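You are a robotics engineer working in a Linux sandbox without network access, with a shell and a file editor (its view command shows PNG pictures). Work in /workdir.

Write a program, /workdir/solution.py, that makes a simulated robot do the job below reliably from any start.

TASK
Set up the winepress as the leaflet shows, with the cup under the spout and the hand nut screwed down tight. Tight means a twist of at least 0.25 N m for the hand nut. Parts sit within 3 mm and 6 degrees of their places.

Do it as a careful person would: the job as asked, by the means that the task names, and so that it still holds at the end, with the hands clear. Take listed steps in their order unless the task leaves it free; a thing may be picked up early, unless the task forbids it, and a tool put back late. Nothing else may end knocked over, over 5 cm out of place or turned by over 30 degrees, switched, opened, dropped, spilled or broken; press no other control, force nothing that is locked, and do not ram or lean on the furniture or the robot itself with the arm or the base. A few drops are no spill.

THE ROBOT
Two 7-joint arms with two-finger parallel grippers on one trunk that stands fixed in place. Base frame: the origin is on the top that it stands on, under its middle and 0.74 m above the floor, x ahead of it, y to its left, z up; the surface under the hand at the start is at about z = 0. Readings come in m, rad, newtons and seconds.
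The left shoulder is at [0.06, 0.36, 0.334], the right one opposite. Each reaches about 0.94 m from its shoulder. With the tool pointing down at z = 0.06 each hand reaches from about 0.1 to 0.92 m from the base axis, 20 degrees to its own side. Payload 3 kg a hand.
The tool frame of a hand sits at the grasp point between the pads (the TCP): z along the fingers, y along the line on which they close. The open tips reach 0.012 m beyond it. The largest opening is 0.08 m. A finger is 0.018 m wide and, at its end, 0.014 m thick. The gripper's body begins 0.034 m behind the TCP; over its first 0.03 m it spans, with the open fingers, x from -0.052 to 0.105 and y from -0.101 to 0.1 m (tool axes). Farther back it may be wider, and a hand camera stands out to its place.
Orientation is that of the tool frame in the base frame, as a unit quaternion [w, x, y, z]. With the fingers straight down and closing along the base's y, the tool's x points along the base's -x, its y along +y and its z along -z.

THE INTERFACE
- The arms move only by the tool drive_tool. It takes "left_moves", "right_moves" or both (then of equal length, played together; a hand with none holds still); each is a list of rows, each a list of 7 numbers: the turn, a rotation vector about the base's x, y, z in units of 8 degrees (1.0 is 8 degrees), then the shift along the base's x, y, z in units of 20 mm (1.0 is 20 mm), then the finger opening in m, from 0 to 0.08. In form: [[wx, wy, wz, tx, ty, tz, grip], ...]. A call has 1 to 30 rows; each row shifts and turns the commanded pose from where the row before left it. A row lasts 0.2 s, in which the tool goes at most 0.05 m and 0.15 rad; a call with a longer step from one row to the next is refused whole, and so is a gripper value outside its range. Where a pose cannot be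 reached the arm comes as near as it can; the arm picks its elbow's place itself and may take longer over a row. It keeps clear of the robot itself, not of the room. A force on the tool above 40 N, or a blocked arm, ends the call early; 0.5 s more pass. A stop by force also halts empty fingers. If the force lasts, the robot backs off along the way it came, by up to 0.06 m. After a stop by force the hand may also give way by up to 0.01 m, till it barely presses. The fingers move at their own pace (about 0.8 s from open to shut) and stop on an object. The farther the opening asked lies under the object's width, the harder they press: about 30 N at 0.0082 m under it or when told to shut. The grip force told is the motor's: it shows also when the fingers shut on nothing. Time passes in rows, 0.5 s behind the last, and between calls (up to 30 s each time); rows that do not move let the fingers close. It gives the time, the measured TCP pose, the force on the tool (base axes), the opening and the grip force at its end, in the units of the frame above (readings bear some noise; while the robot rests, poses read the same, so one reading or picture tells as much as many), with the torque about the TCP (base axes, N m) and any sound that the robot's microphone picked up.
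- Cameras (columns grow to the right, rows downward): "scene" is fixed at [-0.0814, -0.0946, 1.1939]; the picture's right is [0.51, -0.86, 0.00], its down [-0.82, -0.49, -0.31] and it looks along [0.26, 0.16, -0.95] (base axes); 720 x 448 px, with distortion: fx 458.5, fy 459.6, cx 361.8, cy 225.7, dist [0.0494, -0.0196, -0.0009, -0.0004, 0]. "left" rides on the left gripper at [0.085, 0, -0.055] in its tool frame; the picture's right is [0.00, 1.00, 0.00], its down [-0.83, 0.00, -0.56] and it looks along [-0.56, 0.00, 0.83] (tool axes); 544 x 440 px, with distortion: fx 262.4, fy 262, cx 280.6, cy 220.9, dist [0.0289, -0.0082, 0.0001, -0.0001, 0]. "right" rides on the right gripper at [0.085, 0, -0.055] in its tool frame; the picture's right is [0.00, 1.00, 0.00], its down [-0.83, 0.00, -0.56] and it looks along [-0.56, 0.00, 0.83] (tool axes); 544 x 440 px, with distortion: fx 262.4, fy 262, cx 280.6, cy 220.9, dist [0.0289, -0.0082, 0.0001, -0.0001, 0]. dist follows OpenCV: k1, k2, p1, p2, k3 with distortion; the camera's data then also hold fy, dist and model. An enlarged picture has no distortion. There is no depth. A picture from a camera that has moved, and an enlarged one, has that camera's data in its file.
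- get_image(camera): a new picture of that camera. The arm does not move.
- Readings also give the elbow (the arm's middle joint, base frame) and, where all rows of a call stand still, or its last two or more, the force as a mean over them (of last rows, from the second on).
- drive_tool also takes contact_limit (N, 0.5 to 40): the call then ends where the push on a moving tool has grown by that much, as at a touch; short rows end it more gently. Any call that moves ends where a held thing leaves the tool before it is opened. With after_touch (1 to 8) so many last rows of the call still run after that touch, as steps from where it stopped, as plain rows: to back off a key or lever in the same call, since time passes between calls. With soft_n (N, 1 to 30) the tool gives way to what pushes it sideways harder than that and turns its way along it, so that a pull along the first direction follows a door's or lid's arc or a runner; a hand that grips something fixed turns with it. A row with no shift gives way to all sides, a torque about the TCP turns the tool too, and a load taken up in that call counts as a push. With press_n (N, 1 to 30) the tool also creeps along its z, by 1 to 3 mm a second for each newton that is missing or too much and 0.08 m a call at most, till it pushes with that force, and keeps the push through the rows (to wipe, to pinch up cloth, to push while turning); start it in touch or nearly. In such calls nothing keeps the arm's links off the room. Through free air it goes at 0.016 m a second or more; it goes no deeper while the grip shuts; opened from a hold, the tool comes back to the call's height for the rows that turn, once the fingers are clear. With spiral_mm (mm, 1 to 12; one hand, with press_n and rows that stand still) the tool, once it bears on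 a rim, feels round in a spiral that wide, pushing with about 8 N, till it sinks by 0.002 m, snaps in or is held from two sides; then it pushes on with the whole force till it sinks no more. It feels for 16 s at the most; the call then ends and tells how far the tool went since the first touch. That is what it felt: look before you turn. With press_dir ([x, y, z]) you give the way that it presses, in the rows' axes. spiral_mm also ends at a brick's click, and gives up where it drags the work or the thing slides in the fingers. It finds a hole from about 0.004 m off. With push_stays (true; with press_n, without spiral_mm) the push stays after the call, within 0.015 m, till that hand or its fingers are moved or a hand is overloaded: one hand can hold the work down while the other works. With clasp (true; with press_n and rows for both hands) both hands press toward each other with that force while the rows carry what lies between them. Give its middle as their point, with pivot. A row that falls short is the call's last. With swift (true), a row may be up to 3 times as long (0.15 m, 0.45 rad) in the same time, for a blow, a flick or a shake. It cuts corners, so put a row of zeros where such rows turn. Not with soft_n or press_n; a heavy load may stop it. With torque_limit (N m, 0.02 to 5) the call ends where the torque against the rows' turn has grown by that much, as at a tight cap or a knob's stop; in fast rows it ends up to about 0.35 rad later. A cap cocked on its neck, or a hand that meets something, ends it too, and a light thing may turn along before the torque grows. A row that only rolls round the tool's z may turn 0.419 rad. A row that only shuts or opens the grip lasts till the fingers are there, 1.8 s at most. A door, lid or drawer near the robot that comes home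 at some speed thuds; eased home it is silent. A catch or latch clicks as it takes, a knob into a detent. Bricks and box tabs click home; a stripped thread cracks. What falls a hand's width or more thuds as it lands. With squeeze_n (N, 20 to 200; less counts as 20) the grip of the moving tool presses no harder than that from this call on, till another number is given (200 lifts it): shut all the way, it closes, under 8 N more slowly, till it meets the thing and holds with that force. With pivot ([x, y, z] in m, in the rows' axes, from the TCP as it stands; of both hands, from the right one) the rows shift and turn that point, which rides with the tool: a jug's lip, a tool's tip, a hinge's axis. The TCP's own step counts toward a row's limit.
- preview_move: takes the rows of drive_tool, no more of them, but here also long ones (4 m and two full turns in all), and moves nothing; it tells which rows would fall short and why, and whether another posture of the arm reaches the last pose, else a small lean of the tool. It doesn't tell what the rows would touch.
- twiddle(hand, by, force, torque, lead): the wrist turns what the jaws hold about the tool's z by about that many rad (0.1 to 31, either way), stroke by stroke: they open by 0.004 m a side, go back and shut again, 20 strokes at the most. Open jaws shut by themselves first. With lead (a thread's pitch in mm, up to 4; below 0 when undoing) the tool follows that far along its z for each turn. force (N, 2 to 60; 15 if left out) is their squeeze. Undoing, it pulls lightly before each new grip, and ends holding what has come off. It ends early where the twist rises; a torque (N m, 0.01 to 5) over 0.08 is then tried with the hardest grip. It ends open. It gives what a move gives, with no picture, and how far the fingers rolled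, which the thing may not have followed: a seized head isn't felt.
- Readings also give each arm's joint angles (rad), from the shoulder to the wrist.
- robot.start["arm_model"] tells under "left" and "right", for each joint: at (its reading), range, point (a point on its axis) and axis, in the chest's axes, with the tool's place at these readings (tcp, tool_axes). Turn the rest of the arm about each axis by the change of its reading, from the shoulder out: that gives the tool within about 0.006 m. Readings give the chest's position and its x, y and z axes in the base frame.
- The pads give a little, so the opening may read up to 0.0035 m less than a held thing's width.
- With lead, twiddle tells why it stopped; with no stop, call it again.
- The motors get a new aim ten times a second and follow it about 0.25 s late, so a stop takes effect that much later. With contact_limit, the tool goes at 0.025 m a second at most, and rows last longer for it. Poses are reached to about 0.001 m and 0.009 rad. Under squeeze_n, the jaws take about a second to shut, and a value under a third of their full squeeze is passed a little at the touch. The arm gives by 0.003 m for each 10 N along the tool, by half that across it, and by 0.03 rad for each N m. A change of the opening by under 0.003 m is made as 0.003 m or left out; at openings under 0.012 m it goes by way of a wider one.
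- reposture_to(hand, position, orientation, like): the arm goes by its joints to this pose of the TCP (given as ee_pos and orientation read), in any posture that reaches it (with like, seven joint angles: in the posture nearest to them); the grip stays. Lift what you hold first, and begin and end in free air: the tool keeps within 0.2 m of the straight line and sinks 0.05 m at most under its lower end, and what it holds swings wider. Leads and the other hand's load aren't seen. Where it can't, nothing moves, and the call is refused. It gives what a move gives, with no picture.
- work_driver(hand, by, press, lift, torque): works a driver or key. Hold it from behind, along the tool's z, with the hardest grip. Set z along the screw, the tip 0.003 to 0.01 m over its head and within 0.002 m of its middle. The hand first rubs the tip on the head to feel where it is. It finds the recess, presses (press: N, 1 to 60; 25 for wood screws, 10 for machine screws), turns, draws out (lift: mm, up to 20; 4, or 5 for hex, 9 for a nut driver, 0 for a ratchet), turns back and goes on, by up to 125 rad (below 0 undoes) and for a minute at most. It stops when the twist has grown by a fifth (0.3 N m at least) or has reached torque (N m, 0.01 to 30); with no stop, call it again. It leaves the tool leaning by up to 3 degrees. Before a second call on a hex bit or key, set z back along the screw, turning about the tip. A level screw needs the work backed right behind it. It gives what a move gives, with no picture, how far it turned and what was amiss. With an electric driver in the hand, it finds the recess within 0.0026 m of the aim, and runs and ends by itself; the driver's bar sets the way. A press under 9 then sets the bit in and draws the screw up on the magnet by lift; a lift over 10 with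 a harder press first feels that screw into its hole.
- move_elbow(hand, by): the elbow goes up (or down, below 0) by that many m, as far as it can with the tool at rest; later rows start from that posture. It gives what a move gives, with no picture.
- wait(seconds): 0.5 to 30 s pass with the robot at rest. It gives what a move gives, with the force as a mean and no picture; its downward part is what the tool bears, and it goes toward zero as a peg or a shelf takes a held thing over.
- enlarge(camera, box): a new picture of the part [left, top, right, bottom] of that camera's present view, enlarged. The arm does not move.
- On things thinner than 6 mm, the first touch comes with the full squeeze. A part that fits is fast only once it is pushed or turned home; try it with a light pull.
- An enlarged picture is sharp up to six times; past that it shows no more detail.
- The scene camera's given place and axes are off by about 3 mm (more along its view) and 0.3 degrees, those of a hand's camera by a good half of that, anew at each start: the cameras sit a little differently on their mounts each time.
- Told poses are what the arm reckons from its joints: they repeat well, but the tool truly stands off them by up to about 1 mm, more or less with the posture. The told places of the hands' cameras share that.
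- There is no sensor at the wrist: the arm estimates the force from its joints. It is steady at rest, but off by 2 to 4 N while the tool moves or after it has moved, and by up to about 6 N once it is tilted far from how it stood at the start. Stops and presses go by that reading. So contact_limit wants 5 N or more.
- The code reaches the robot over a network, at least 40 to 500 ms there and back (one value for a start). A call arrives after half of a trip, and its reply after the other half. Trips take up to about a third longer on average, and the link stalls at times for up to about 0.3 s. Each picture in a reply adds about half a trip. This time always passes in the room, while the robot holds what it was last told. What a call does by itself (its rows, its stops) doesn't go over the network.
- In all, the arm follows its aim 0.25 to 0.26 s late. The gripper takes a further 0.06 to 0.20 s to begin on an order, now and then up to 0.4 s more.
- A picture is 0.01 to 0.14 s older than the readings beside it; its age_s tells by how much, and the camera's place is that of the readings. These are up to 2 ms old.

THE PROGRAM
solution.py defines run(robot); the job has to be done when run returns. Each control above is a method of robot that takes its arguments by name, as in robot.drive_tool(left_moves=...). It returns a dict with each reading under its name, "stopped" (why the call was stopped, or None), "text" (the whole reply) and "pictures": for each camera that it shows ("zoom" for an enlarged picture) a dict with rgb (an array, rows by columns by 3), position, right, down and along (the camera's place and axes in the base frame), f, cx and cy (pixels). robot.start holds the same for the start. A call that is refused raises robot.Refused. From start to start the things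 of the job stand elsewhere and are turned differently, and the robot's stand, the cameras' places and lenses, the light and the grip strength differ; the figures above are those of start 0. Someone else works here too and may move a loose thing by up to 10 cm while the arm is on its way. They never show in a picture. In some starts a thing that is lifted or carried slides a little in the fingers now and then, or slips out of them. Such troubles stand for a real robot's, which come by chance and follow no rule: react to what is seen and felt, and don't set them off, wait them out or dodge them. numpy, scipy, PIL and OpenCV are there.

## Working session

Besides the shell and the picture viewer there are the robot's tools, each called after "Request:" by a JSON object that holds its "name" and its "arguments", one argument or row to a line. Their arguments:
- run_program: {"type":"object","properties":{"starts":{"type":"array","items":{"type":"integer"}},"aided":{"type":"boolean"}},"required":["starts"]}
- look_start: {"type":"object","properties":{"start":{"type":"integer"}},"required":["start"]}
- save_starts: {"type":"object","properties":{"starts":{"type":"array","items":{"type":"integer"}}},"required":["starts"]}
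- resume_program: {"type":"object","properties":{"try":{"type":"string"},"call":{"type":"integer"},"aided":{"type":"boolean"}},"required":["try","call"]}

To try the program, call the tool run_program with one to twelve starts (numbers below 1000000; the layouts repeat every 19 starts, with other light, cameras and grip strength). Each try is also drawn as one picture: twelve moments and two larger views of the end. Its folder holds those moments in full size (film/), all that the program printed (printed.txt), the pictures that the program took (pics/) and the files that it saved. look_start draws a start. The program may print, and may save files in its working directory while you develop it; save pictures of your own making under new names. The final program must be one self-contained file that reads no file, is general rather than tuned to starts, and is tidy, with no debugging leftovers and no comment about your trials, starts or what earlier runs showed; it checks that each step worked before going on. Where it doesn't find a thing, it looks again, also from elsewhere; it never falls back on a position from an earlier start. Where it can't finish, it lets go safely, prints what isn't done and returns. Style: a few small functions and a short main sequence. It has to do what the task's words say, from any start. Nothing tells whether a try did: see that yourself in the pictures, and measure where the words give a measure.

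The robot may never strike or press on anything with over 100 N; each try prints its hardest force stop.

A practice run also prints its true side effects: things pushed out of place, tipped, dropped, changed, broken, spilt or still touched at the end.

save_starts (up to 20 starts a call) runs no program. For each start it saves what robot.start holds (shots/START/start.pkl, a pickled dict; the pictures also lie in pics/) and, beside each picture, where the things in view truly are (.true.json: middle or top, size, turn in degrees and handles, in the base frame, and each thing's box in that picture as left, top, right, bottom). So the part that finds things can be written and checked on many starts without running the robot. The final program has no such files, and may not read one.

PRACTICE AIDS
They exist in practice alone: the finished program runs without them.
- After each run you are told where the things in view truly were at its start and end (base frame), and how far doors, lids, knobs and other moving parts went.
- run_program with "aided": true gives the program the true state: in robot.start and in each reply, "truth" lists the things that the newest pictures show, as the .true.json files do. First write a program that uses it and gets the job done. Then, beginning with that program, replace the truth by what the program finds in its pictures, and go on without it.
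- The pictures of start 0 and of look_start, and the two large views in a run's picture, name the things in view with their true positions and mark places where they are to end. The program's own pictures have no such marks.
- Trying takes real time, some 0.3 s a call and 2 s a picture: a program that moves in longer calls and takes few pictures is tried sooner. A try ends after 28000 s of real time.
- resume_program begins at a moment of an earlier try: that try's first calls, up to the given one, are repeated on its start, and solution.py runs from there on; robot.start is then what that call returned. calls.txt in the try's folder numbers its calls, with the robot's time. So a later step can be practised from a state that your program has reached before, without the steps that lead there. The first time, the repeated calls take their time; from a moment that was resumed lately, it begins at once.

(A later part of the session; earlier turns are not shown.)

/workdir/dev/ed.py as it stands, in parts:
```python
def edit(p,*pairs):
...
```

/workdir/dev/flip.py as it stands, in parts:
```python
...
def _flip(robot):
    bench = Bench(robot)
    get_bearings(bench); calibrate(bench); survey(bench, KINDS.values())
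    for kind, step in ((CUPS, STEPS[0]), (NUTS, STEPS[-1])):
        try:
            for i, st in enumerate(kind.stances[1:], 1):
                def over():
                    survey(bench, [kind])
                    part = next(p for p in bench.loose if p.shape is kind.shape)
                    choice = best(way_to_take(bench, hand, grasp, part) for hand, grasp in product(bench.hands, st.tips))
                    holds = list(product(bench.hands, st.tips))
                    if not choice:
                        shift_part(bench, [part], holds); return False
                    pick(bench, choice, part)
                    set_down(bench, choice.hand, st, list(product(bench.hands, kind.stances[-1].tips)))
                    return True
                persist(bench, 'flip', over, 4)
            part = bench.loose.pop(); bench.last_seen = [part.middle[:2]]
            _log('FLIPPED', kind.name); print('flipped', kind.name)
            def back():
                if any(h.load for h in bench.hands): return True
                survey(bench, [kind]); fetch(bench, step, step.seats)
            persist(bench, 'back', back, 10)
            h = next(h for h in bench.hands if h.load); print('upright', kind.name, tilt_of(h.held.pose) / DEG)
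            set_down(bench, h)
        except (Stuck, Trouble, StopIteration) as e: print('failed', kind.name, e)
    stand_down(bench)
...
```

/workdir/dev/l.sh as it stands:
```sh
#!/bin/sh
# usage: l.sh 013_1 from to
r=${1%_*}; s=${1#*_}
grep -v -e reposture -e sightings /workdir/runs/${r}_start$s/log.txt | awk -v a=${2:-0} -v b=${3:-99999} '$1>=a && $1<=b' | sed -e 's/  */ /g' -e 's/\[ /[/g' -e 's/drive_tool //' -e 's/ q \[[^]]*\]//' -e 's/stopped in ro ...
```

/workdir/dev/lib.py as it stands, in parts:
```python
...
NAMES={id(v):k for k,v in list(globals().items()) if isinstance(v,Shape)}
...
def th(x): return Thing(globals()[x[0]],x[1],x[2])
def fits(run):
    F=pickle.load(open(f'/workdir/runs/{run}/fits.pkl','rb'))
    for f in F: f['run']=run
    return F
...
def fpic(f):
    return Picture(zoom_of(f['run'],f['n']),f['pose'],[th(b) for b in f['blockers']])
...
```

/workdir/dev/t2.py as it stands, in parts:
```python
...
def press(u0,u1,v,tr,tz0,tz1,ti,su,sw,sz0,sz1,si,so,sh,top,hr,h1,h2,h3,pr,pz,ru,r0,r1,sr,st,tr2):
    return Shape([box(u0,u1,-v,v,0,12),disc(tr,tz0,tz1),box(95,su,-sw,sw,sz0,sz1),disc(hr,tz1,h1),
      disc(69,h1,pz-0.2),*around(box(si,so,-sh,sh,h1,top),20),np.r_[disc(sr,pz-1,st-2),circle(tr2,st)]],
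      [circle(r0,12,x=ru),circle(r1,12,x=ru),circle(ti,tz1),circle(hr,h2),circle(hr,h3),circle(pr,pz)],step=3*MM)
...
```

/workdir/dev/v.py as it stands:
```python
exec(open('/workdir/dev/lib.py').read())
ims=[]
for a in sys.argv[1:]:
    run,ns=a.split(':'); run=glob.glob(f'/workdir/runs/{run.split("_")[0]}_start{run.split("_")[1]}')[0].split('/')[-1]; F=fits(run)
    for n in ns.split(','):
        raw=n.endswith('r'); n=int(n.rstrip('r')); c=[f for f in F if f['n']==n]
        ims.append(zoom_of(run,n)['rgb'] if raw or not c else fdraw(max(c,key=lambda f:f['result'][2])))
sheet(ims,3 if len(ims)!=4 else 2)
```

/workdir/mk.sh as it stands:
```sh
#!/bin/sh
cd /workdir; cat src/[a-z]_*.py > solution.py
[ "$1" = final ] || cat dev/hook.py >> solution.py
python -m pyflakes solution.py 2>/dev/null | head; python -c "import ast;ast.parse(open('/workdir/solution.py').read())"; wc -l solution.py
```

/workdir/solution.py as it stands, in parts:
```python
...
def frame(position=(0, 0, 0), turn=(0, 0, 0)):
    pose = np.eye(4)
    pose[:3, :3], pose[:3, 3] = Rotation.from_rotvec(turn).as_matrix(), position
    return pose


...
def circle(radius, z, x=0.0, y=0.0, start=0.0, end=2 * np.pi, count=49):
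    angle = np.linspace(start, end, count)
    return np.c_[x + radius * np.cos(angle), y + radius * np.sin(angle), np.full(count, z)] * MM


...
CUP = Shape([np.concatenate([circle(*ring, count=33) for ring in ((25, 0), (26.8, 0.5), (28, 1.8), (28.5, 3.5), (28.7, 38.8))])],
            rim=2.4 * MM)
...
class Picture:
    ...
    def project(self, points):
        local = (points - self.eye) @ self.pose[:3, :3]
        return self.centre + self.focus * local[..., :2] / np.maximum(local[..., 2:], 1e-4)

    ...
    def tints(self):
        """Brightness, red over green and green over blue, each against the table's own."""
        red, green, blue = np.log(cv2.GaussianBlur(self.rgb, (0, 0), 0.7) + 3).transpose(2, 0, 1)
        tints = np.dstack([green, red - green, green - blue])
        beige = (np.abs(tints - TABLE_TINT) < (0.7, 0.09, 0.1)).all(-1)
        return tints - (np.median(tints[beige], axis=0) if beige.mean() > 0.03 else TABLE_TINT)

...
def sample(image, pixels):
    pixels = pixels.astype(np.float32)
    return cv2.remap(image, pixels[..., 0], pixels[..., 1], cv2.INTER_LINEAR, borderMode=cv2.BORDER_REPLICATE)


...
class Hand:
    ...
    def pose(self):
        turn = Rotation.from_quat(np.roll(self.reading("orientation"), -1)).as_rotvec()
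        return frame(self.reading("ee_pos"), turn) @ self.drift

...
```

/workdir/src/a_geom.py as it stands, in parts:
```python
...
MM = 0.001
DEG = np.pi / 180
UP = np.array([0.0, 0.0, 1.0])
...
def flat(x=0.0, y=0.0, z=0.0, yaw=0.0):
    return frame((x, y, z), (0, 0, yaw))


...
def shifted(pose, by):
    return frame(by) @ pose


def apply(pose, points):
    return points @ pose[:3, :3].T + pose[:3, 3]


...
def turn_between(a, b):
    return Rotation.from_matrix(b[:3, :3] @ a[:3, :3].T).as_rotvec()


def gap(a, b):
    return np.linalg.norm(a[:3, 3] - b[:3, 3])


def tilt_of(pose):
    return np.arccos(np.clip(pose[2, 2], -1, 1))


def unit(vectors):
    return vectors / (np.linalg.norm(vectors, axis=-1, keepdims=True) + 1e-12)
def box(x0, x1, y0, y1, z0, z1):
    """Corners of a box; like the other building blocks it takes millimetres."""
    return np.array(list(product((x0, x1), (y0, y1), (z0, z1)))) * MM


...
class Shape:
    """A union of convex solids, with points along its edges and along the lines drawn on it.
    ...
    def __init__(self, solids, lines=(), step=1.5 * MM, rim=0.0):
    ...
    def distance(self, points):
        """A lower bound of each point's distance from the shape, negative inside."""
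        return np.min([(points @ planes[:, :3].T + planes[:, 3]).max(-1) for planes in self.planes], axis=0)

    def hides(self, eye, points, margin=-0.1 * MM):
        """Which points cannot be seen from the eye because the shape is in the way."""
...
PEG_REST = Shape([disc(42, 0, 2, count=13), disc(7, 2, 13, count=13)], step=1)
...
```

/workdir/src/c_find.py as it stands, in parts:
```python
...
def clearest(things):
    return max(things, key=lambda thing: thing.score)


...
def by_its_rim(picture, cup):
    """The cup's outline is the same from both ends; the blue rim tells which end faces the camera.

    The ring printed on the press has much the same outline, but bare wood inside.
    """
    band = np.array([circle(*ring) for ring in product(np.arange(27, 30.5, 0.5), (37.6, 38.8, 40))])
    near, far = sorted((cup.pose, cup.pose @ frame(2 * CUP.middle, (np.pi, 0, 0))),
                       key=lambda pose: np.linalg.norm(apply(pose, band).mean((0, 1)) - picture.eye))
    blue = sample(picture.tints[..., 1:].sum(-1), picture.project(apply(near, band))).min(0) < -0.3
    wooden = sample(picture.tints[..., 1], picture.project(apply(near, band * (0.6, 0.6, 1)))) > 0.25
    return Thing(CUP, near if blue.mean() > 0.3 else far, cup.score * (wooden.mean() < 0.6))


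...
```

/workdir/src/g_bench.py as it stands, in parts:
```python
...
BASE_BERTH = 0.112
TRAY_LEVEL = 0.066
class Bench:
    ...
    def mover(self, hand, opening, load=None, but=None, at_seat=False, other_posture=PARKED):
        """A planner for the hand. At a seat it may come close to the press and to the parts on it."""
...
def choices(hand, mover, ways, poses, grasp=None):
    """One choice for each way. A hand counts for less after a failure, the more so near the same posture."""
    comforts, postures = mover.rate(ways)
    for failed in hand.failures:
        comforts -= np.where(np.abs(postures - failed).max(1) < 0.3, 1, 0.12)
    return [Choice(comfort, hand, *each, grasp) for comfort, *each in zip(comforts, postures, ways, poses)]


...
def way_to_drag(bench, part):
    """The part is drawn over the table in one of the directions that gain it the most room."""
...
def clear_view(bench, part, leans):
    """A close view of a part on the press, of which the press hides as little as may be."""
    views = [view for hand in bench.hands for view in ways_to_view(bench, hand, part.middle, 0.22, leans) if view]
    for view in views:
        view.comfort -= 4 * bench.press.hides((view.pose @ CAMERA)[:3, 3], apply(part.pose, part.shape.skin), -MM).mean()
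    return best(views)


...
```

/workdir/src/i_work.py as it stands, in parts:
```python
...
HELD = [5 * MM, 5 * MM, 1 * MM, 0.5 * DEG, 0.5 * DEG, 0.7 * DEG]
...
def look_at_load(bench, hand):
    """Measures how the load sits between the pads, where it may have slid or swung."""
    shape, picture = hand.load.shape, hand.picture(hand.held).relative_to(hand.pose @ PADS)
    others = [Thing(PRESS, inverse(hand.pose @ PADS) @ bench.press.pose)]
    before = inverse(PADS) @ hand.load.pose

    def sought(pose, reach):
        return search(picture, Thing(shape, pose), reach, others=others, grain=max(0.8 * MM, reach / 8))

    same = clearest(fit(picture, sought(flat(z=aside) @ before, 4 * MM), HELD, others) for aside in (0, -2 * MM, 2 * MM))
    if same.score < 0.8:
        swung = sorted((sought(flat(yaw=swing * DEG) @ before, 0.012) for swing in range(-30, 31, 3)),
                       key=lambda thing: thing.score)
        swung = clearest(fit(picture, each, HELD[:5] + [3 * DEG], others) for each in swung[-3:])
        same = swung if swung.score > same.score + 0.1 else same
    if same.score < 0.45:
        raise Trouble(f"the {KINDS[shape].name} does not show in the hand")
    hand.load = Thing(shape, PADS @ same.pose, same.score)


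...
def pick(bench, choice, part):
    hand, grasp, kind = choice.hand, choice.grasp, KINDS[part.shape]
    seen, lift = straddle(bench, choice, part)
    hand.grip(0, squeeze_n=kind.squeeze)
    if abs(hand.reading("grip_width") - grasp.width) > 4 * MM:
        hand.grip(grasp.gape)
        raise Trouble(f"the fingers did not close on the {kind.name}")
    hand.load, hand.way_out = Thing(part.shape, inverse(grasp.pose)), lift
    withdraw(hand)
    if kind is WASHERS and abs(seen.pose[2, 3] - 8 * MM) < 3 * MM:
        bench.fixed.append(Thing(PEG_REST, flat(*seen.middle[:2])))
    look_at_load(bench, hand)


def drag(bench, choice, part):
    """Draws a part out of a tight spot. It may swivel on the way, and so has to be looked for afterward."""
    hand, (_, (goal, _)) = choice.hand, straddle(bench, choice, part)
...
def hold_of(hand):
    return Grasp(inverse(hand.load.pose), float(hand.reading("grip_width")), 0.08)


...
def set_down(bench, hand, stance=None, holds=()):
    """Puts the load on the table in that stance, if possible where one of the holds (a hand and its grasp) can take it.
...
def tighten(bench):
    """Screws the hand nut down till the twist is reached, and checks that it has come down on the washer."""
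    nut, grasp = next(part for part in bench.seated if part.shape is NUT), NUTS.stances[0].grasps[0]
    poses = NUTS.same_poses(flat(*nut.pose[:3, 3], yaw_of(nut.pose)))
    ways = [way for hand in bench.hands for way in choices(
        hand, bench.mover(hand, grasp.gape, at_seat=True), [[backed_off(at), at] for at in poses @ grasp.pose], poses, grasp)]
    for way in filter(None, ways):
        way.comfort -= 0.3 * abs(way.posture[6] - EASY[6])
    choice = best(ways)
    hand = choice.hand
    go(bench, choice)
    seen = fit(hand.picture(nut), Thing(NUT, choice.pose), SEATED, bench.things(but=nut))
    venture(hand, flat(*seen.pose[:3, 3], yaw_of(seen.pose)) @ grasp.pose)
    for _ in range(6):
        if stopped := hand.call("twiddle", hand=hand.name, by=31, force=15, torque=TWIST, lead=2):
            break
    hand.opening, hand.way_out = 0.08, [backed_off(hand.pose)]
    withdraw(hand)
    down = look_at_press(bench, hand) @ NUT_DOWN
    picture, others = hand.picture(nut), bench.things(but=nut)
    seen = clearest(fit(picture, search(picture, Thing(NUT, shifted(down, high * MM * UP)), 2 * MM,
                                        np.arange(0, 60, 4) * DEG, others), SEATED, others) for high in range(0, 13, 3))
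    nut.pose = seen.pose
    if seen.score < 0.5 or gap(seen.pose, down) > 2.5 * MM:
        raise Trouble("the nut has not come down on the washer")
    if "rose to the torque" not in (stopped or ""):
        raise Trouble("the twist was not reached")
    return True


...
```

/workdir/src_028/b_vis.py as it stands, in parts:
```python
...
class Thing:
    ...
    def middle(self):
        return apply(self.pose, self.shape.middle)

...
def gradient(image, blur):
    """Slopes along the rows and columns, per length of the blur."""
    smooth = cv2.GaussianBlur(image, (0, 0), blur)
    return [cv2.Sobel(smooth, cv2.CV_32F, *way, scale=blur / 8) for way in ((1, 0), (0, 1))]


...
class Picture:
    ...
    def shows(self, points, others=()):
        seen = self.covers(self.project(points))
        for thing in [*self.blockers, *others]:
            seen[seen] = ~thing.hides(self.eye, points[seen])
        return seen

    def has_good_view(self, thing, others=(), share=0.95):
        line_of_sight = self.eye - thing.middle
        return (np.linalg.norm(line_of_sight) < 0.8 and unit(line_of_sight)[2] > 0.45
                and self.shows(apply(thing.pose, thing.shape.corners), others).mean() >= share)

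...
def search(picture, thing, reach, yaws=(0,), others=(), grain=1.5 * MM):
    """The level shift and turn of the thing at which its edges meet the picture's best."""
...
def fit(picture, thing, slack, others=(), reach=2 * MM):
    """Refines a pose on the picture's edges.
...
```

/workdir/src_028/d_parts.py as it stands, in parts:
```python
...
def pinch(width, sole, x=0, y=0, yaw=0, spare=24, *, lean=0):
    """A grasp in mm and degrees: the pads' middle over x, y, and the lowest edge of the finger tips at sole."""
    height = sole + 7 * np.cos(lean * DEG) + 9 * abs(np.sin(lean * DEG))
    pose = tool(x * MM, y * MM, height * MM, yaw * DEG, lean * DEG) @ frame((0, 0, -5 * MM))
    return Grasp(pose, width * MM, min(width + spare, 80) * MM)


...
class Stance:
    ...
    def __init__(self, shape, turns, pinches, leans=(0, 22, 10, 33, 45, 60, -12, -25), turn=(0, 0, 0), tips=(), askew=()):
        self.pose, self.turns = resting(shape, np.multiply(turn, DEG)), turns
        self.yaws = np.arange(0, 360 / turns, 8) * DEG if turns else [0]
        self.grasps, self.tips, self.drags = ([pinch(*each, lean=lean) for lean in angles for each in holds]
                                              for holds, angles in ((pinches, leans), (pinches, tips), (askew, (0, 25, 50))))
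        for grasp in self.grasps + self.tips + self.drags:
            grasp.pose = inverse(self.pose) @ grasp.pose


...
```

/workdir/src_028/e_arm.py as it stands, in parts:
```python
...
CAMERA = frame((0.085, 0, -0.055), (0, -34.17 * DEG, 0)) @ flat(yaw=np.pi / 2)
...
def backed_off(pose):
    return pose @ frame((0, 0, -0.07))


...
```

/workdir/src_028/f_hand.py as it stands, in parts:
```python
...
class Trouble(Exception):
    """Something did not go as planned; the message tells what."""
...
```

```bash
cd /workdir && export OMP_NUM_THREADS=1 OPENBLAS_NUM_THREADS=1; cp -r src src_029; python - <<'EOF'
exec(open('/workdir/dev/ed.py').read())
edit('src/b_vis.py',("self.shows(apply(thing.pose, thing.shape.corners), others).mean() >= share)","self.shows(apply(thing.pose, thing.shape.corners) + 2 * MM * UP, others).mean() >= share)"))
edit('src/i_work.py',
("grain=max(0.8 * MM, reach / 8))","grain=max(0.8 * MM, reach / 13))"),
("@ before, 0.012) for swing in range(-30, 31, 3)),","@ before, 0.02) for swing in range(-30, 31, 3)),"),
('''        bench.fixed.append(Thing(PEG_REST, flat(*seen.middle[:2])))
    look_at_load(bench, hand)
''','''        bench.fixed.append(Thing(PEG_REST, flat(*seen.middle[:2])))
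    look_at_load(bench, hand)
    if gap(hold_of(hand).pose, grasp.pose) > 0.01:
        set_down(bench, hand)
        raise Trouble(f"the {kind.name} slid to the finger tips and was put down")
'''))
edit('src/c_find.py',("(0.6, 0.6, 1)))) > 0.25","(0.6, 0.6, 1)))) > 0.2"))
EOF
cat > dev/t50.py <<'EOF'
exec(open('/workdir/dev/lib.py').read())
import collections
for r in sorted(sum((glob.glob(f'/workdir/runs/{a}_start*') for a in sys.argv[1:]),[])):
    run=r.split('/')[-1]; G=collections.defaultdict(list)
    for f in fits(run):
        if f['who']=='look_at_load': G[f['n']].append(f)
    for n,fs in G.items():
        if len(fs)<6: continue
        f=fs[0]; p=fpic(f); others=[th(o) for o in f['others']]; shape=th(f['thing']).shape
        same=clearest(th(x['result']) for x in fs[:3]); old=clearest(th(x['result']) for x in fs[3:]); old=old if old.score>same.score+0.1 else same
        before=f['thing'][1]; t0=time.time()
        sw=sorted((search(p,Thing(shape,flat(yaw=s*DEG)@before),0.02,others=others,grain=0.02/13) for s in range(-30,31,3)),key=lambda t:t.score)
        new=clearest(fit(p,e,HELD[:5]+[3*DEG],others) for e in sw[-3:]); new=new if new.score>same.score+0.1 else same
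        print(run,n,NAMES[id(shape)],'same %.2f old %.2f new %.2f'%(same.score,old.score,new.score),'diff %.1f mm %.1f deg'%(np.linalg.norm(old.middle-new.middle)*1000,np.linalg.norm(turn_between(old.pose,new.pose))/DEG),'%.1fs'%(time.time()-t0),flush=True)
EOF
(python dev/t50.py 022 > my/a.txt 2>&1 & python dev/t50.py 028 029 > my/b.txt 2>&1; wait); cat my/a.txt my/b.txt
```

```text
022_start100 348 NUT same 0.15 old 0.95 new 0.95 diff 0.0 mm 0.0 deg 0.5s
022_start101 101 HALF_BOARD same 0.71 old 0.92 new 0.92 diff 0.0 mm 0.0 deg 0.5s
022_start101 126 HALF_BOARD same 0.79 old 0.79 new 0.79 diff 0.0 mm 0.0 deg 0.6s
022_start101 129 HALF_BOARD same 0.79 old 0.79 new 0.79 diff 0.0 mm 0.0 deg 0.5s
022_start102 126 HALF_BOARD same 0.79 old 0.79 new 0.79 diff 0.0 mm 0.0 deg 0.6s
022_start103 100 HALF_BOARD same 0.67 old 0.92 new 0.92 diff 0.0 mm 0.1 deg 0.5s
022_start103 125 HALF_BOARD same 0.79 old 0.79 new 0.79 diff 0.0 mm 0.0 deg 0.5s
022_start103 202 BLOCK same 0.69 old 0.84 new 0.84 diff 0.0 mm 0.0 deg 0.5s
022_start103 253 BLOCK same 0.72 old 0.86 new 0.86 diff 0.0 mm 0.1 deg 0.5s
022_start104 222 BLOCK same 0.80 old 0.80 new 0.80 diff 0.0 mm 0.0 deg 0.5s
022_start104 224 BLOCK same 0.72 old 0.72 new 0.72 diff 0.0 mm 0.0 deg 0.5s
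022_start104 227 BLOCK same 0.77 old 0.77 new 0.77 diff 0.0 mm 0.0 deg 0.5s
022_start106 91 HALF_BOARD same 0.72 old 0.86 new 0.86 diff 0.0 mm 0.0 deg 0.5s
022_start106 93 HALF_BOARD same 0.59 old 0.87 new 0.87 diff 0.0 mm 0.0 deg 0.5s
022_start107 118 HALF_BOARD same 0.78 old 0.78 new 0.78 diff 0.0 mm 0.0 deg 0.5s
022_start107 123 HALF_BOARD same 0.79 old 0.79 new 0.79 diff 0.0 mm 0.0 deg 0.5s
022_start110 201 BLOCK same 0.80 old 0.80 new 0.80 diff 0.0 mm 0.0 deg 0.5s
028_start113 142 HALF_BOARD same 0.44 old 0.93 new 0.93 diff 0.0 mm 0.0 deg 0.5s
028_start114 165 HALF_BOARD same 0.74 old 0.86 new 0.86 diff 0.0 mm 0.0 deg 0.5s
028_start116 163 BLOCK same 0.70 old 0.85 new 0.85 diff 0.0 mm 0.0 deg 0.5s
028_start116 187 BLOCK same 0.60 old 0.85 new 0.85 diff 0.0 mm 0.0 deg 0.5s
028_start117 148 HALF_BOARD same 0.75 old 0.75 new 0.75 diff 0.0 mm 0.0 deg 0.5s
028_start117 170 HALF_BOARD same 0.73 old 0.86 new 0.85 diff 0.0 mm 0.0 deg 0.5s
028_start117 203 BLOCK same 0.78 old 0.78 new 0.78 diff 0.0 mm 0.0 deg 0.5s
028_start117 205 BLOCK same 0.73 old 0.73 new 0.73 diff 0.0 mm 0.0 deg 0.5s
028_start117 408 BLOCK same 0.78 old 0.78 new 0.78 diff 0.0 mm 0.0 deg 0.5s
028_start118 143 HALF_BOARD same 0.70 old 0.88 new 0.88 diff 0.0 mm 0.0 deg 0.5s
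028_start119 107 HALF_BOARD same 0.73 old 0.91 new 0.91 diff 0.0 mm 0.0 deg 0.5s
028_start119 195 BLOCK same 0.65 old 0.81 new 0.81 diff 0.0 mm 0.1 deg 0.5s
028_start120 185 BLOCK same 0.77 old 0.77 new 0.77 diff 0.0 mm 0.0 deg 0.5s
028_start120 188 BLOCK same 0.77 old 0.77 new 0.77 diff 0.0 mm 0.0 deg 0.5s
028_start121 128 HALF_BOARD same 0.78 old 0.78 new 0.78 diff 0.0 mm 0.0 deg 0.5s
028_start121 208 BLOCK same 0.79 old 0.79 new 0.79 diff 0.0 mm 0.0 deg 0.5s
028_start123 159 BLOCK same 0.78 old 0.78 new 0.78 diff 0.0 mm 0.0 deg 0.5s
029_start3 267 NUT same 0.29 old 0.29 new 0.94 diff 12.1 mm 1.0 deg 0.5s
029_start3 268 NUT same 0.30 old 0.30 new 0.94 diff 12.1 mm 0.8 deg 0.5s
```

```bash
cd /workdir && export OMP_NUM_THREADS=1 OPENBLAS_NUM_THREADS=1; cat > dev/t51.py <<'EOF'
exec(open('/workdir/dev/lib.py').read())
import collections
band = np.array([circle(*ring) for ring in product(np.arange(27, 30.5, 0.5), (37.6, 38.8, 40))])
W=[]
for r in sorted(sum((glob.glob(f'/workdir/runs/{a}_start*') for a in sys.argv[1:]),[])):
    run=r.split('/')[-1]; G={}
    for f in fits(run):
        if f['result'][0]=='CUP' and f['who']!='look_at_load' and f['result'][2]>max(0.7,G.get(f['n'],f)['result'][2]-1e-9): G[f['n']]=f
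    for n,f in G.items():
        p=fpic(f); cup=th(f['result'])
        near=min((cup.pose, cup.pose @ frame(2 * CUP.middle, (np.pi, 0, 0))),key=lambda pose: np.linalg.norm(apply(pose, band).mean((0, 1)) - p.eye))
        w=(sample(p.tints[..., 1], p.project(apply(near, band * (0.6, 0.6, 1)))) > 0.2).mean()
        W.append((round(float(w),2),run,n,f['who'],round(float(cup.score),2)))
print(len(W),sorted(W)[-8:])
EOF
python dev/t51.py 022 028 029
cat > dev/lint.py <<'EOF'
import ast,collections,builtins,re,sys,symtable
src=open('/workdir/solution.py').read(); tree=ast.parse(src)
loads=collections.Counter(n.id for n in ast.walk(tree) if isinstance(n,ast.Name) and isinstance(n.ctx,ast.Load))
attrs=collections.Counter(n.attr for n in ast.walk(tree) if isinstance(n,ast.Attribute) and isinstance(n.ctx,ast.Load))
top=symtable.symtable(src,'s','exec'); names={s.get_name() for s in top.get_symbols() if s.is_assigned() or s.is_imported() or s.is_namespace()}
print('unused top-level:',[n for n in names if not loads[n] and n!='run'])
print('unused methods:',[f.name for c in tree.body if isinstance(c,ast.ClassDef) for f in c.body if isinstance(f,ast.FunctionDef) and not f.name.startswith('__') and not attrs[f.name]])
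print('unused attrs:',{n.attr for n in ast.walk(tree) if isinstance(n,ast.Attribute) and isinstance(n.ctx,ast.Store) and not attrs[n.attr]})
def walk(t):
    for s in t.get_symbols():
        if s.is_global() and s.is_referenced() and s.get_name() not in names and not hasattr(builtins,s.get_name()): print('undefined',t.get_name(),s.get_name())
    for c in t.get_children(): walk(c)
walk(top)
for f in ast.walk(tree):
    if isinstance(f,ast.FunctionDef):
        used={n.id for n in ast.walk(f) if isinstance(n,ast.Name) and isinstance(n.ctx,ast.Load)}
        st={n.id for n in ast.walk(f) if isinstance(n,ast.Name) and isinstance(n.ctx,ast.Store)}|{a.arg for a in f.args.args+f.args.kwonlyargs}
        if st-used-{'_','self'}: print('unused local',f.name,st-used-{'_','self'})
        if f.end_lineno-f.lineno>27: print('long',f.name,f.end_lineno-f.lineno+1)
print('long lines:',[(i+1,len(l)) for i,l in enumerate(src.split('\n')) if len(l)>120])
print('suspicious:',[l for l in src.split('\n') if re.search(r'open\(|pickle|truth|debug|TODO|trial|\bdev\b|sleep',l)])
EOF
./mk.sh final; python dev/lint.py
```

```text
113 [(0.02, '022_start111', 83, 'check_seat', 1.0), (0.02, '029_start1', 100, 'check_seat', 1.0), (0.03, '022_start103', 85, 'check_seat', 1.0), (0.08, '029_start2', 79, 'check_seat', 1.0), (0.08, '029_start3', 79, 'check_seat', 1.0), (0.12, '022_start100', 91, 'check_seat', 0.99), (0.13, '028_start119', 92, 'check_seat', 1.0), (0.45, '028_start112', 59, 'scan', 0.8)]
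1600 solution.py
unused top-level: ['tilt_of']
unused methods: []
unused attrs: set()
long fit 30
long lines: [(186, 129), (191, 122), (304, 121), (566, 122), (570, 125), (777, 121), (1006, 123), (1011, 121), (1027, 133), (1069, 121), (1266, 121), (1285, 121), (1447, 124), (1546, 126)]
suspicious: []
```

```bash
cd /workdir && export OMP_NUM_THREADS=1 OPENBLAS_NUM_THREADS=1; dev/l.sh 028_112 59 59; python dev/v.py 028_112:59 028_119:92; grep -n "^[^#]\{121,\}" solution.py | cut -c1-150
```

```text
59 fit scan CUP 0.42 [214.6 -137. 28.7 -166.9 90. -164.6] moved [0.2 -0.1 0. ] 
59 fit scan CUP 0.39 [214.6 -136.5 28.2 -167.1 90. -166.6] moved [0. -0.2 -0.5] 
59 fit scan CUP 0.71 [209.8 -138.9 33.8 177.4 75.8 -177. ] moved [-5.5 -0.8 0.3] 
59 fit scan CUP 0.76 [211.2 -139. 40.2 142.9 71. 147.6] moved [-5.2 0.5 2.4] 
59 fit scan CUP 0.76 [211.3 -139. 40.4 -149.5 72.5 -142.1] moved [-5.1 0.5 2.4] 
59 fit scan CUP 0.80 [209.8 -139.4 33.8 -129.2 67.2 -120.9] moved [-5.5 -1.3 0.2] 
59 fit scan CUP 0.27 [224.5 -133.6 22.9 -16.9 61.5 -26.9] moved [6.9 1.1 0.1] 
59 fit scan CUP 0.27 [224.2 -133.5 22.5 19.9 61.7 14. ] moved [6.6 1.1 -0.6] 
59 fit scan CUP 0.67 [210.1 -139.9 34.1 123.7 64.7 126.8] moved [-5.1 -1.8 0.8] 
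186:CUP = Shape([np.concatenate([circle(*ring, count=33) for ring in ((25, 0), (26.8, 0.5), (28, 1.8), (28.5, 3.5), (28.7, 38.8))])],
191:FINGER = Shape([box(-9, 9, 0, 15, -6, 12), np.r_[box(-9, 9, 7, 15, -6, -6), box(-11, 11, 12, 27, -40, -25)]], step=5 * MM)
304:        beside = cv2.dilate(cv2.GaussianBlur(band, (0, 0), blur), np.ones((2 * int(3 * blur) + 1,) * 2))[..., None] < 0.4
566:    def __init__(self, shape, turns, pinches, leans=(0, 22, 10, 33, 45, 60, -12, -25), turn=(0, 0, 0), tips=(), askew=()):
570:                                              for holds, angles in ((pinches, leans), (pinches, tips), (askew, (0, 25, 50))))
777:        slack = np.minimum(trail - self.arm.limits[0] - (0, 0, 0, 0.35, 0, 0, 0), self.arm.limits[1] - trail).min((0, 2))
1006:    """Ways to lift a part, as offsets; one that lies by an arm's base, or under the press's tray, is first drawn clear."""
1011:        return berth > BASE_BERTH and bench.press.distance(np.maximum(skin + shift, (-9, -9, TRAY_LEVEL))).min() > 3 * MM
1027:    ways = [[backed_off(at), at, *(shifted(at, offset) for offset in lift)] for at, lift in zip(np.array(poses) @ grasp.pose, lifts)]
1069:        view.comfort -= 4 * bench.press.hides((view.pose @ CAMERA)[:3, 3], apply(part.pose, part.shape.skin), -MM).mean()
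1266:    same = clearest(fit(picture, sought(flat(z=aside) @ before, 4 * MM), HELD, others) for aside in (0, -2 * MM, 2 * MM))
1285:    """Brings the open fingers round the part, by sight; gives the part as seen and the rest of the way, fitted to it."""
1447:        return drag(bench, *max(((way_to_drag(bench, part), part) for part in parts), key=lambda option: option[0].comfort))
1546:        hand, bench.mover(hand, grasp.gape, at_seat=True), [[backed_off(at), at] for at in poses @ grasp.pose], poses, grasp)]
```

View /workdir/my/m.png

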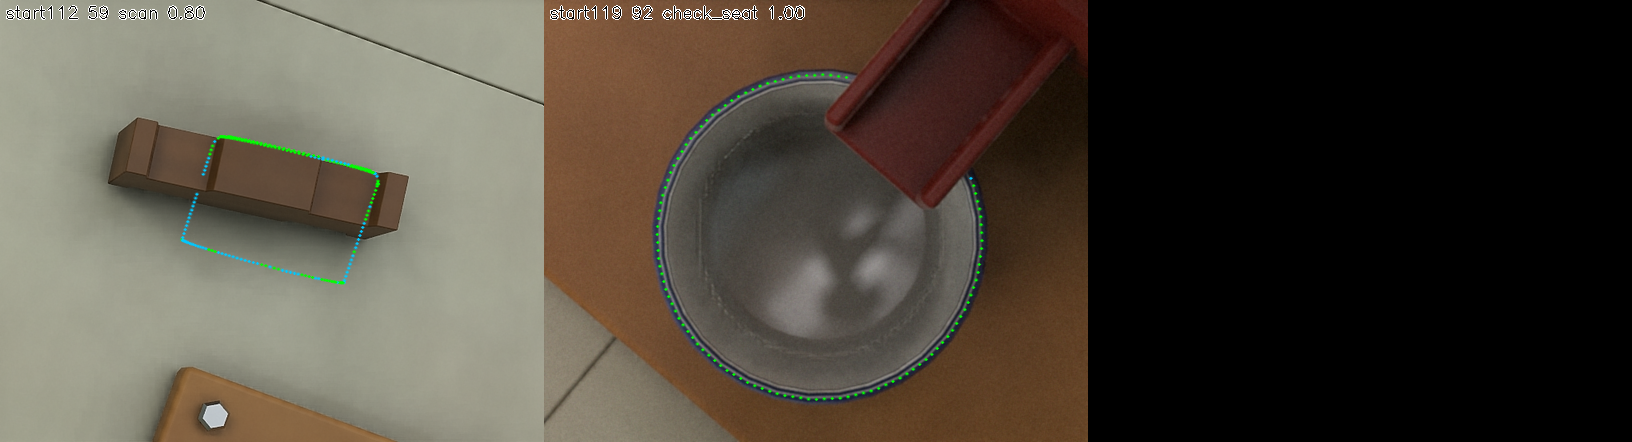

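```bash
cd /workdir && export OMP_NUM_THREADS=1 OPENBLAS_NUM_THREADS=1; python - <<'EOF'
exec(open('/workdir/dev/ed.py').read())
edit('src/a_geom.py',
('''def tilt_of(pose):
    return np.arccos(np.clip(pose[2, 2], -1, 1))


''',''),
('''CUP = Shape([np.concatenate([circle(*ring, count=33) for ring in ((25, 0), (26.8, 0.5), (28, 1.8), (28.5, 3.5), (28.7, 38.8))])],
            rim=2.4 * MM)''',
'''CUP = Shape([np.concatenate([circle(*ring, count=33)
                             for ring in ((25, 0), (26.8, 0.5), (28, 1.8), (28.5, 3.5), (28.7, 38.8))])], rim=2.4 * MM)'''),
('''FINGER = Shape([box(-9, 9, 0, 15, -6, 12), np.r_[box(-9, 9, 7, 15, -6, -6), box(-11, 11, 12, 27, -40, -25)]], step=5 * MM)''',
'''FINGER = Shape([box(-9, 9, 0, 15, -6, 12), np.r_[box(-9, 9, 7, 15, -6, -6), box(-11, 11, 12, 27, -40, -25)]],
               step=5 * MM)'''))
edit('src/b_vis.py',
('''        beside = cv2.dilate(cv2.GaussianBlur(band, (0, 0), blur), np.ones((2 * int(3 * blur) + 1,) * 2))[..., None] < 0.4
        return [np.dstack([24 * bend * crest, slope * beside]) for bend, slope in zip(bends, gradient(colours, blur))]''',
'''        beside = cv2.dilate(cv2.GaussianBlur(band, (0, 0), blur), np.ones((2 * int(3 * blur) + 1,) * 2)) < 0.4
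        return [np.dstack([24 * bend * crest, slope * beside[..., None]])
                for bend, slope in zip(bends, gradient(colours, blur))]'''))
edit('src/c_find.py',("(wooden.mean() < 0.6)","(wooden.mean() < 0.35)"))
edit('src/d_parts.py',
('''    def __init__(self, shape, turns, pinches, leans=(0, 22, 10, 33, 45, 60, -12, -25), turn=(0, 0, 0), tips=(), askew=()):''',
'''    def __init__(self, shape, turns, pinches, leans=(0, 22, 10, 33, 45, 60, -12, -25), turn=(0, 0, 0),
                 tips=(), askew=()):'''),
('''        self.grasps, self.tips, self.drags = ([pinch(*each, lean=lean) for lean in angles for each in holds]
                                              for holds, angles in ((pinches, leans), (pinches, tips), (askew, (0, 25, 50))))''',
'''        self.grasps, self.tips, self.drags = (
            [pinch(*each, lean=lean) for lean in angles for each in holds]
            for holds, angles in ((pinches, leans), (pinches, tips), (askew, (0, 25, 50))))'''))
edit('src/e_arm.py',
('''        slack = np.minimum(trail - self.arm.limits[0] - (0, 0, 0, 0.35, 0, 0, 0), self.arm.limits[1] - trail).min((0, 2))''',
'''        low, high = self.arm.limits
        slack = np.minimum(trail - low - (0, 0, 0, 0.35, 0, 0, 0), high - trail).min((0, 2))'''))
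edit('src/g_bench.py',
('''"""Ways to lift a part, as offsets; one that lies by an arm's base, or under the press's tray, is first drawn clear."""''',
'''"""Ways to lift a part, as offsets; one that lies by an arm's base or under the tray is first drawn clear."""'''),
('''        return berth > BASE_BERTH and bench.press.distance(np.maximum(skin + shift, (-9, -9, TRAY_LEVEL))).min() > 3 * MM''',
'''        raised = np.c_[(skin + shift)[:, :2], np.maximum((skin + shift)[:, 2], TRAY_LEVEL)]
        return berth > BASE_BERTH and bench.press.distance(raised).min() > 3 * MM'''),
('''    ways = [[backed_off(at), at, *(shifted(at, offset) for offset in lift)] for at, lift in zip(np.array(poses) @ grasp.pose, lifts)]''',
'''    ways = [[backed_off(at), at, *(shifted(at, offset) for offset in lift)]
            for at, lift in zip(np.array(poses) @ grasp.pose, lifts)]'''),
('''    for view in views:
        view.comfort -= 4 * bench.press.hides((view.pose @ CAMERA)[:3, 3], apply(part.pose, part.shape.skin), -MM).mean()''',
'''    skin = apply(part.pose, part.shape.skin)
    for view in views:
        view.comfort -= 4 * bench.press.hides((view.pose @ CAMERA)[:3, 3], skin, -MM).mean()'''))
edit('src/i_work.py',
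('''    same = clearest(fit(picture, sought(flat(z=aside) @ before, 4 * MM), HELD, others) for aside in (0, -2 * MM, 2 * MM))''',
'''    same = clearest(fit(picture, sought(flat(z=aside * MM) @ before, 4 * MM), HELD, others) for aside in (0, -2, 2))'''),
('''"""Brings the open fingers round the part, by sight; gives the part as seen and the rest of the way, fitted to it."""''',
'''"""Brings the open fingers round the part, by sight; gives the part as seen, and the way on from there."""'''),
('''        return drag(bench, *max(((way_to_drag(bench, part), part) for part in parts), key=lambda option: option[0].comfort))''',
'''        drags = [(way_to_drag(bench, part), part) for part in parts]
        return drag(bench, *max(drags, key=lambda option: option[0].comfort))'''),
('''    ways = [way for hand in bench.hands for way in choices(
        hand, bench.mover(hand, grasp.gape, at_seat=True), [[backed_off(at), at] for at in poses @ grasp.pose], poses, grasp)]''',
'''    approaches = [[backed_off(at), at] for at in poses @ grasp.pose]
    ways = [way for hand in bench.hands
            for way in choices(hand, bench.mover(hand, grasp.gape, at_seat=True), approaches, poses, grasp)]'''))
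EOF
sed -i "s/tilt_of(h.held.pose)/np.arccos(h.held.pose[2, 2])/" dev/flip.py
./mk.sh final; python dev/lint.py; python dev/mock.py "[0,5,10]" "[0]"; ./mk.sh; cat dev/board.py >> solution.py; grep -n "left" runs/029_start0/calls.txt | sed -n 1,2p | cut -c1-200
```

```text
1606 solution.py
unused top-level: []
unused methods: []
unused attrs: set()
long fit 30
long tighten 29
long lines: []
suspicious: []
0 0 ok  downs 0 calls 162 t14 
5 0 ok {'lower blocks: no free route for the left arm': 1} downs 0 calls 159 t17 
10 0 ok  downs 2 calls 187 t24 
1679 solution.py
```

Request:
{"name": "run_program", "arguments": {
  "starts": [0,4,6]
}}

```text
start 0: the program ran to its end; ended at 946 s after 440 calls; force stops 0; side effects: none; picture: runs/030_start0/film.png
truly, at the start (base frame, m): half board middle [0.229, 0.327, 0.015], turned 161.0 degrees; notched block middle [0.237, -0.387, 0.013], turned 15.0 degrees; notched block middle [0.174, -0.176, 0.013], turned -133.0 degrees; half board middle [0.395, 0.409, 0.015], turned -84.0 degrees; notched block middle [0.186, -0.008, 0.013], turned -121.0 degrees; notched block middle [0.313, -0.257, 0.013], turned -47.0 degrees; pressure plate middle [0.501, 0.234, 0.011], turned -69.0 degrees; thick washer middle [0.505, 0.411, 0.012], turned -87.0 degrees; enamel cup middle [0.642, 0.068, 0.02], turned 127.0 degrees; hand nut middle [0.183, 0.176, 0.012], turned -128.0 degrees; peg rest middle [0.505, 0.411, 0.007], turned -87.0 degrees; leaflet middle [0.694, 0.404, 0.133], turned -86.0 degrees
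truly, at the end (base frame, m): half board middle [0.229, 0.327, 0.015], turned 161.0 degrees; notched block middle [0.237, -0.387, 0.013], turned 15.0 degrees; notched block middle [0.174, -0.176, 0.013], turned -133.0 degrees; half board middle [0.395, 0.409, 0.015], turned -84.0 degrees; notched block middle [0.186, -0.008, 0.013], turned -121.0 degrees; notched block middle [0.339, -0.25, 0.013], turned 150.0 degrees; pressure plate middle [0.589, -0.1, 0.011], turned -82.0 degrees; thick washer middle [0.288, -0.3, 0.004], turned 62.0 degrees; enamel cup middle [0.395, -0.097, 0.032], turned 135.0 degrees; hand nut middle [0.488, -0.249, 0.012], turned 90.0 degrees
recovered block
recovered washer
recovered hand nut
recovered pressure plate

start 4: the program ran to its end; ended at 831 s after 459 calls; force stops 0; side effects: none; picture: runs/030_start4/film.png
truly, at the start (base frame, m): notched block middle [0.217, 0.067, 0.013], turned -13.0 degrees; notched block middle [0.291, -0.279, 0.013], turned -92.0 degrees; half board middle [0.334, 0.548, 0.015], turned 125.0 degrees; notched block middle [0.336, -0.152, 0.013], turned -118.0 degrees; notched block middle [0.465, -0.23, 0.013], turned 108.0 degrees; pressure plate middle [0.582, 0.156, 0.011], turned -11.0 degrees; thick washer middle [0.495, 0.453, 0.012], turned -78.0 degrees; enamel cup middle [0.637, -0.15, 0.02], turned 122.0 degrees; hand nut middle [0.21, 0.442, 0.012], turned -143.0 degrees
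truly, at the end (base frame, m): half board middle [0.159, 0.178, 0.015], turned -73.0 degrees; notched block middle [0.217, 0.067, 0.013], turned -13.0 degrees; notched block middle [0.291, -0.279, 0.013], turned -92.0 degrees; half board middle [0.334, 0.548, 0.015], turned 125.0 degrees; notched block middle [0.336, -0.152, 0.013], turned -118.0 degrees; notched block middle [0.59, -0.002, 0.013], turned 60.0 degrees; pressure plate middle [0.541, -0.25, 0.011], turned -5.0 degrees; thick washer middle [0.441, -0.1, 0.004], turned 22.0 degrees; enamel cup middle [0.395, 0.003, 0.032], turned -170.0 degrees; hand nut middle [0.44, -0.199, 0.012], turned -120.0 degrees
recovered block
recovered washer
take: reposture_to was refused: it found no way there; nothing moved
take: reposture_to was refused: it found no way there; nothing moved
recovered hand nut
recovered pressure plate

start 6: the program ran to its end; ended at 914 s after 446 calls; force stops 0; side effects: none; picture: runs/030_start6/film.png
truly, at the start (base frame, m): half board middle [0.195, 0.288, 0.015], turned -73.0 degrees; notched block middle [0.177, -0.029, 0.013], turned -114.0 degrees; notched block middle [0.2, -0.203, 0.013], turned 167.0 degrees; half board middle [0.361, 0.28, 0.015], turned -69.0 degrees; notched block middle [0.557, -0.009, 0.013], turned -97.0 degrees; notched block middle [0.532, -0.279, 0.013], turned -135.0 degrees; pressure plate middle [0.528, 0.245, 0.011], turned -90.0 degrees; thick washer middle [0.548, 0.335, 0.012], turned -90.0 degrees; enamel cup middle [0.619, -0.161, 0.02], turned -20.0 degrees; hand nut middle [0.374, 0.528, 0.012], turned 58.0 degrees; leaflet middle [0.707, 0.319, 0.133], turned -91.0 degrees
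truly, at the end (base frame, m): half board middle [0.195, 0.288, 0.015], turned -73.0 degrees; notched block middle [0.177, -0.029, 0.013], turned -114.0 degrees; notched block middle [0.2, -0.203, 0.013], turned 167.0 degrees; half board middle [0.361, 0.28, 0.015], turned -69.0 degrees; notched block middle [0.557, -0.009, 0.013], turned -97.0 degrees; notched block middle [0.489, -0.251, 0.013], turned -120.0 degrees; pressure plate middle [0.589, -0.15, 0.011], turned -134.0 degrees; thick washer middle [0.339, -0.201, 0.004], turned -12.0 degrees; enamel cup middle [0.395, -0.097, 0.032], turned -157.0 degrees; hand nut middle [0.339, -0.301, 0.012], turned -180.0 degrees
recovered block
recovered washer
recovered hand nut
recovered pressure plate
```

```bash
cd /workdir && grep -c "found no way" runs/02[2389]_start*/log.txt runs/030*/log.txt | grep -v ":0"; n=$(grep -m1 REFUSED runs/030_start4/log.txt | awk '{print $1}'); awk -v a=$((n-4)) -v b=$((n+9)) '$1>=a && $1<=b' runs/030_start4/log.txt | grep -v " fit " | sed 's/  */ /g' | cut -c1-220; ./mk.sh final; python dev/lint.py; tail -22 solution.py; md5sum solution.py
```

```text
runs/022_start103/log.txt:3
runs/022_start107/log.txt:12
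runs/028_start113/log.txt:1
runs/030_start4/log.txt:6
 348 629.9 . l drive_tool [-0.1 -0.3 -2.7] g0 [ 294.4 400.2 19.6 179.8 -45.3 -179.4] w51.0 F [ 3.1 -1.1 0.5] q [-0.15 0.38 0.03 2.64 -0.12 0.92 -0. ] STOP stopped in row 3 (left hand): the force on the tool changed by as
 349 630.8 . l drive_tool [0. 0. 0.] g63 [ 294.4 400.2 19.5 179.8 -45.3 -179.4] w62.9 F [ 3.2 -1.4 0.2] q [-0.15 0.38 0.03 2.64 -0.12 0.92 -0. ] 
 350 634.6 . l drive_tool [49.7 0.3 49.3] g63 [ 343.7 400.3 69.1 179.7 -45.3 -179.4] w62.9 F [ 2.4 0.7 -1.4] q [-0.15 0.29 0.04 2.52 -0.09 1.12 -0.02] 
 350 634.6 > fetch hand nut
 350 634.6 > pick right 1.75
 351 637.6 . l reposture_to [194.9 401.6 796.6 167.8 11.4 150. ] w62.9 F [-0.2 0. -1.3] q [-0.31 -0.8 0. 1.45 0.01 2.2 -0.81] 
 352 640.0 . r reposture_to [ 599.8 -76.7 609.2 -177.7 8.1 -135.8] w46.7 F [-0.1 -0.3 0. ] q [ 0.47 0.18 0.01 1.15 -0. 1.67 -0.28] 
 352 640.0 REFUSED reposture_to reposture_to was refused: it found no way there; nothing moved
 352 640.0 ! pick reposture_to was refused: it found no way there; nothing moved
 352 640.0 ! fetch reposture_to was refused: it found no way there; nothing moved
 352 640.0 > recover
 352 640.0 > fetch hand nut
 352 640.0 > pick right 1.63
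 352 640.0 REFUSED reposture_to reposture_to was refused: it found no way there; nothing moved
 352 640.0 ! pick reposture_to was refused: it found no way there; nothing moved
 352 640.0 ! fetch reposture_to was refused: it found no way there; nothing moved
 352 640.0 > recover
 352 640.0 > fetch hand nut
 352 640.0 > pick right 1.53
 353 644.6 . r reposture_to [304.8 375.6 84.3 179.9 -21.9 119.9] w46.7 F [ 0. -1.4 -0.5] q [ 1.41 0.95 -0.27 1.35 0.78 0.74 1.77] 
 354 645.8 . r drive_tool [0. 0. 0.] g74 [304.5 375.8 84.5 179.9 -21.9 119.9] w73.7 F [-0.9 -1.2 -0.4] q [ 1.41 0.95 -0.27 1.35 0.78 0.74 1.77] 
 357 649.0 . r drive_tool [ -4.9 7.4 -23.4] g74 [299.1 382.6 60.9 179.9 -21.8 120. ] w73.7 F [ 0.6 0. -0.6] q [ 1.41 1.01 -0.25 1.29 0.78 0.72 1.78] 
 358 651.7 . r drive_tool [ -8.5 15. -41.2] g74 [ 290. 397.8 20.3 -179.7 -22.2 119.9] w73.7 F [ 1.4 -0.4 0.1] q [ 1.39 1.14 -0.23 1.16 0.78 0.71 1.8 ] 
 359 653.2 . r drive_tool [0. 0. 0.] g0 [ 289.9 397.8 20.3 -179.7 -22.2 119.9] w50.2 F [ 1.7 -0.3 0.1] q [ 1.39 1.14 -0.23 1.16 0.78 0.71 1.8 ] 
 360 656.5 . r drive_tool [ 0.7 -0.2 59.4] g0 [ 290.2 397.6 79.3 -180. -21.8 120. ] w50.2 F [ 0.8 -1.4 -1.8] q [ 1.44 1.02 -0.29 1.24 0.78 0.77 1.83] 
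 361 656.5 load [ -6.3 0.2 19.1 -179.8 22.2 179.9] 
1606 solution.py
unused top-level: []
unused methods: []
unused attrs: set()
long fit 30
long tighten 29
long lines: []
suspicious: []
                    hand.feel(shifted(hand.pose, -hand.pose[2, 3] * UP))
                    let_go(hand, 0.012)
    for hand in bench.hands * 2 * (bench.wall is not None):
        with suppress(Trouble):
            park(bench, hand)


def run(robot):
    bench, to_do = Bench(robot), [step.name for step in STEPS] + ["cup still under the spout", "tightening"]
    try:
        get_bearings(bench)
        calibrate(bench)
        survey(bench, KINDS.values())
        for step in STEPS:
            do_step(bench, step)
            del to_do[0]
        check_cup(bench)
        del to_do[0]
        persist(bench, to_do[0], lambda: tighten(bench), 4)
    except (Trouble, Stuck) as reason:
        print(f"Not done: {', '.join(to_do)} ({reason})")
    stand_down(bench)
c6a24b8e7353e0dec8bf0d4d56a7ecd5  solution.py
```

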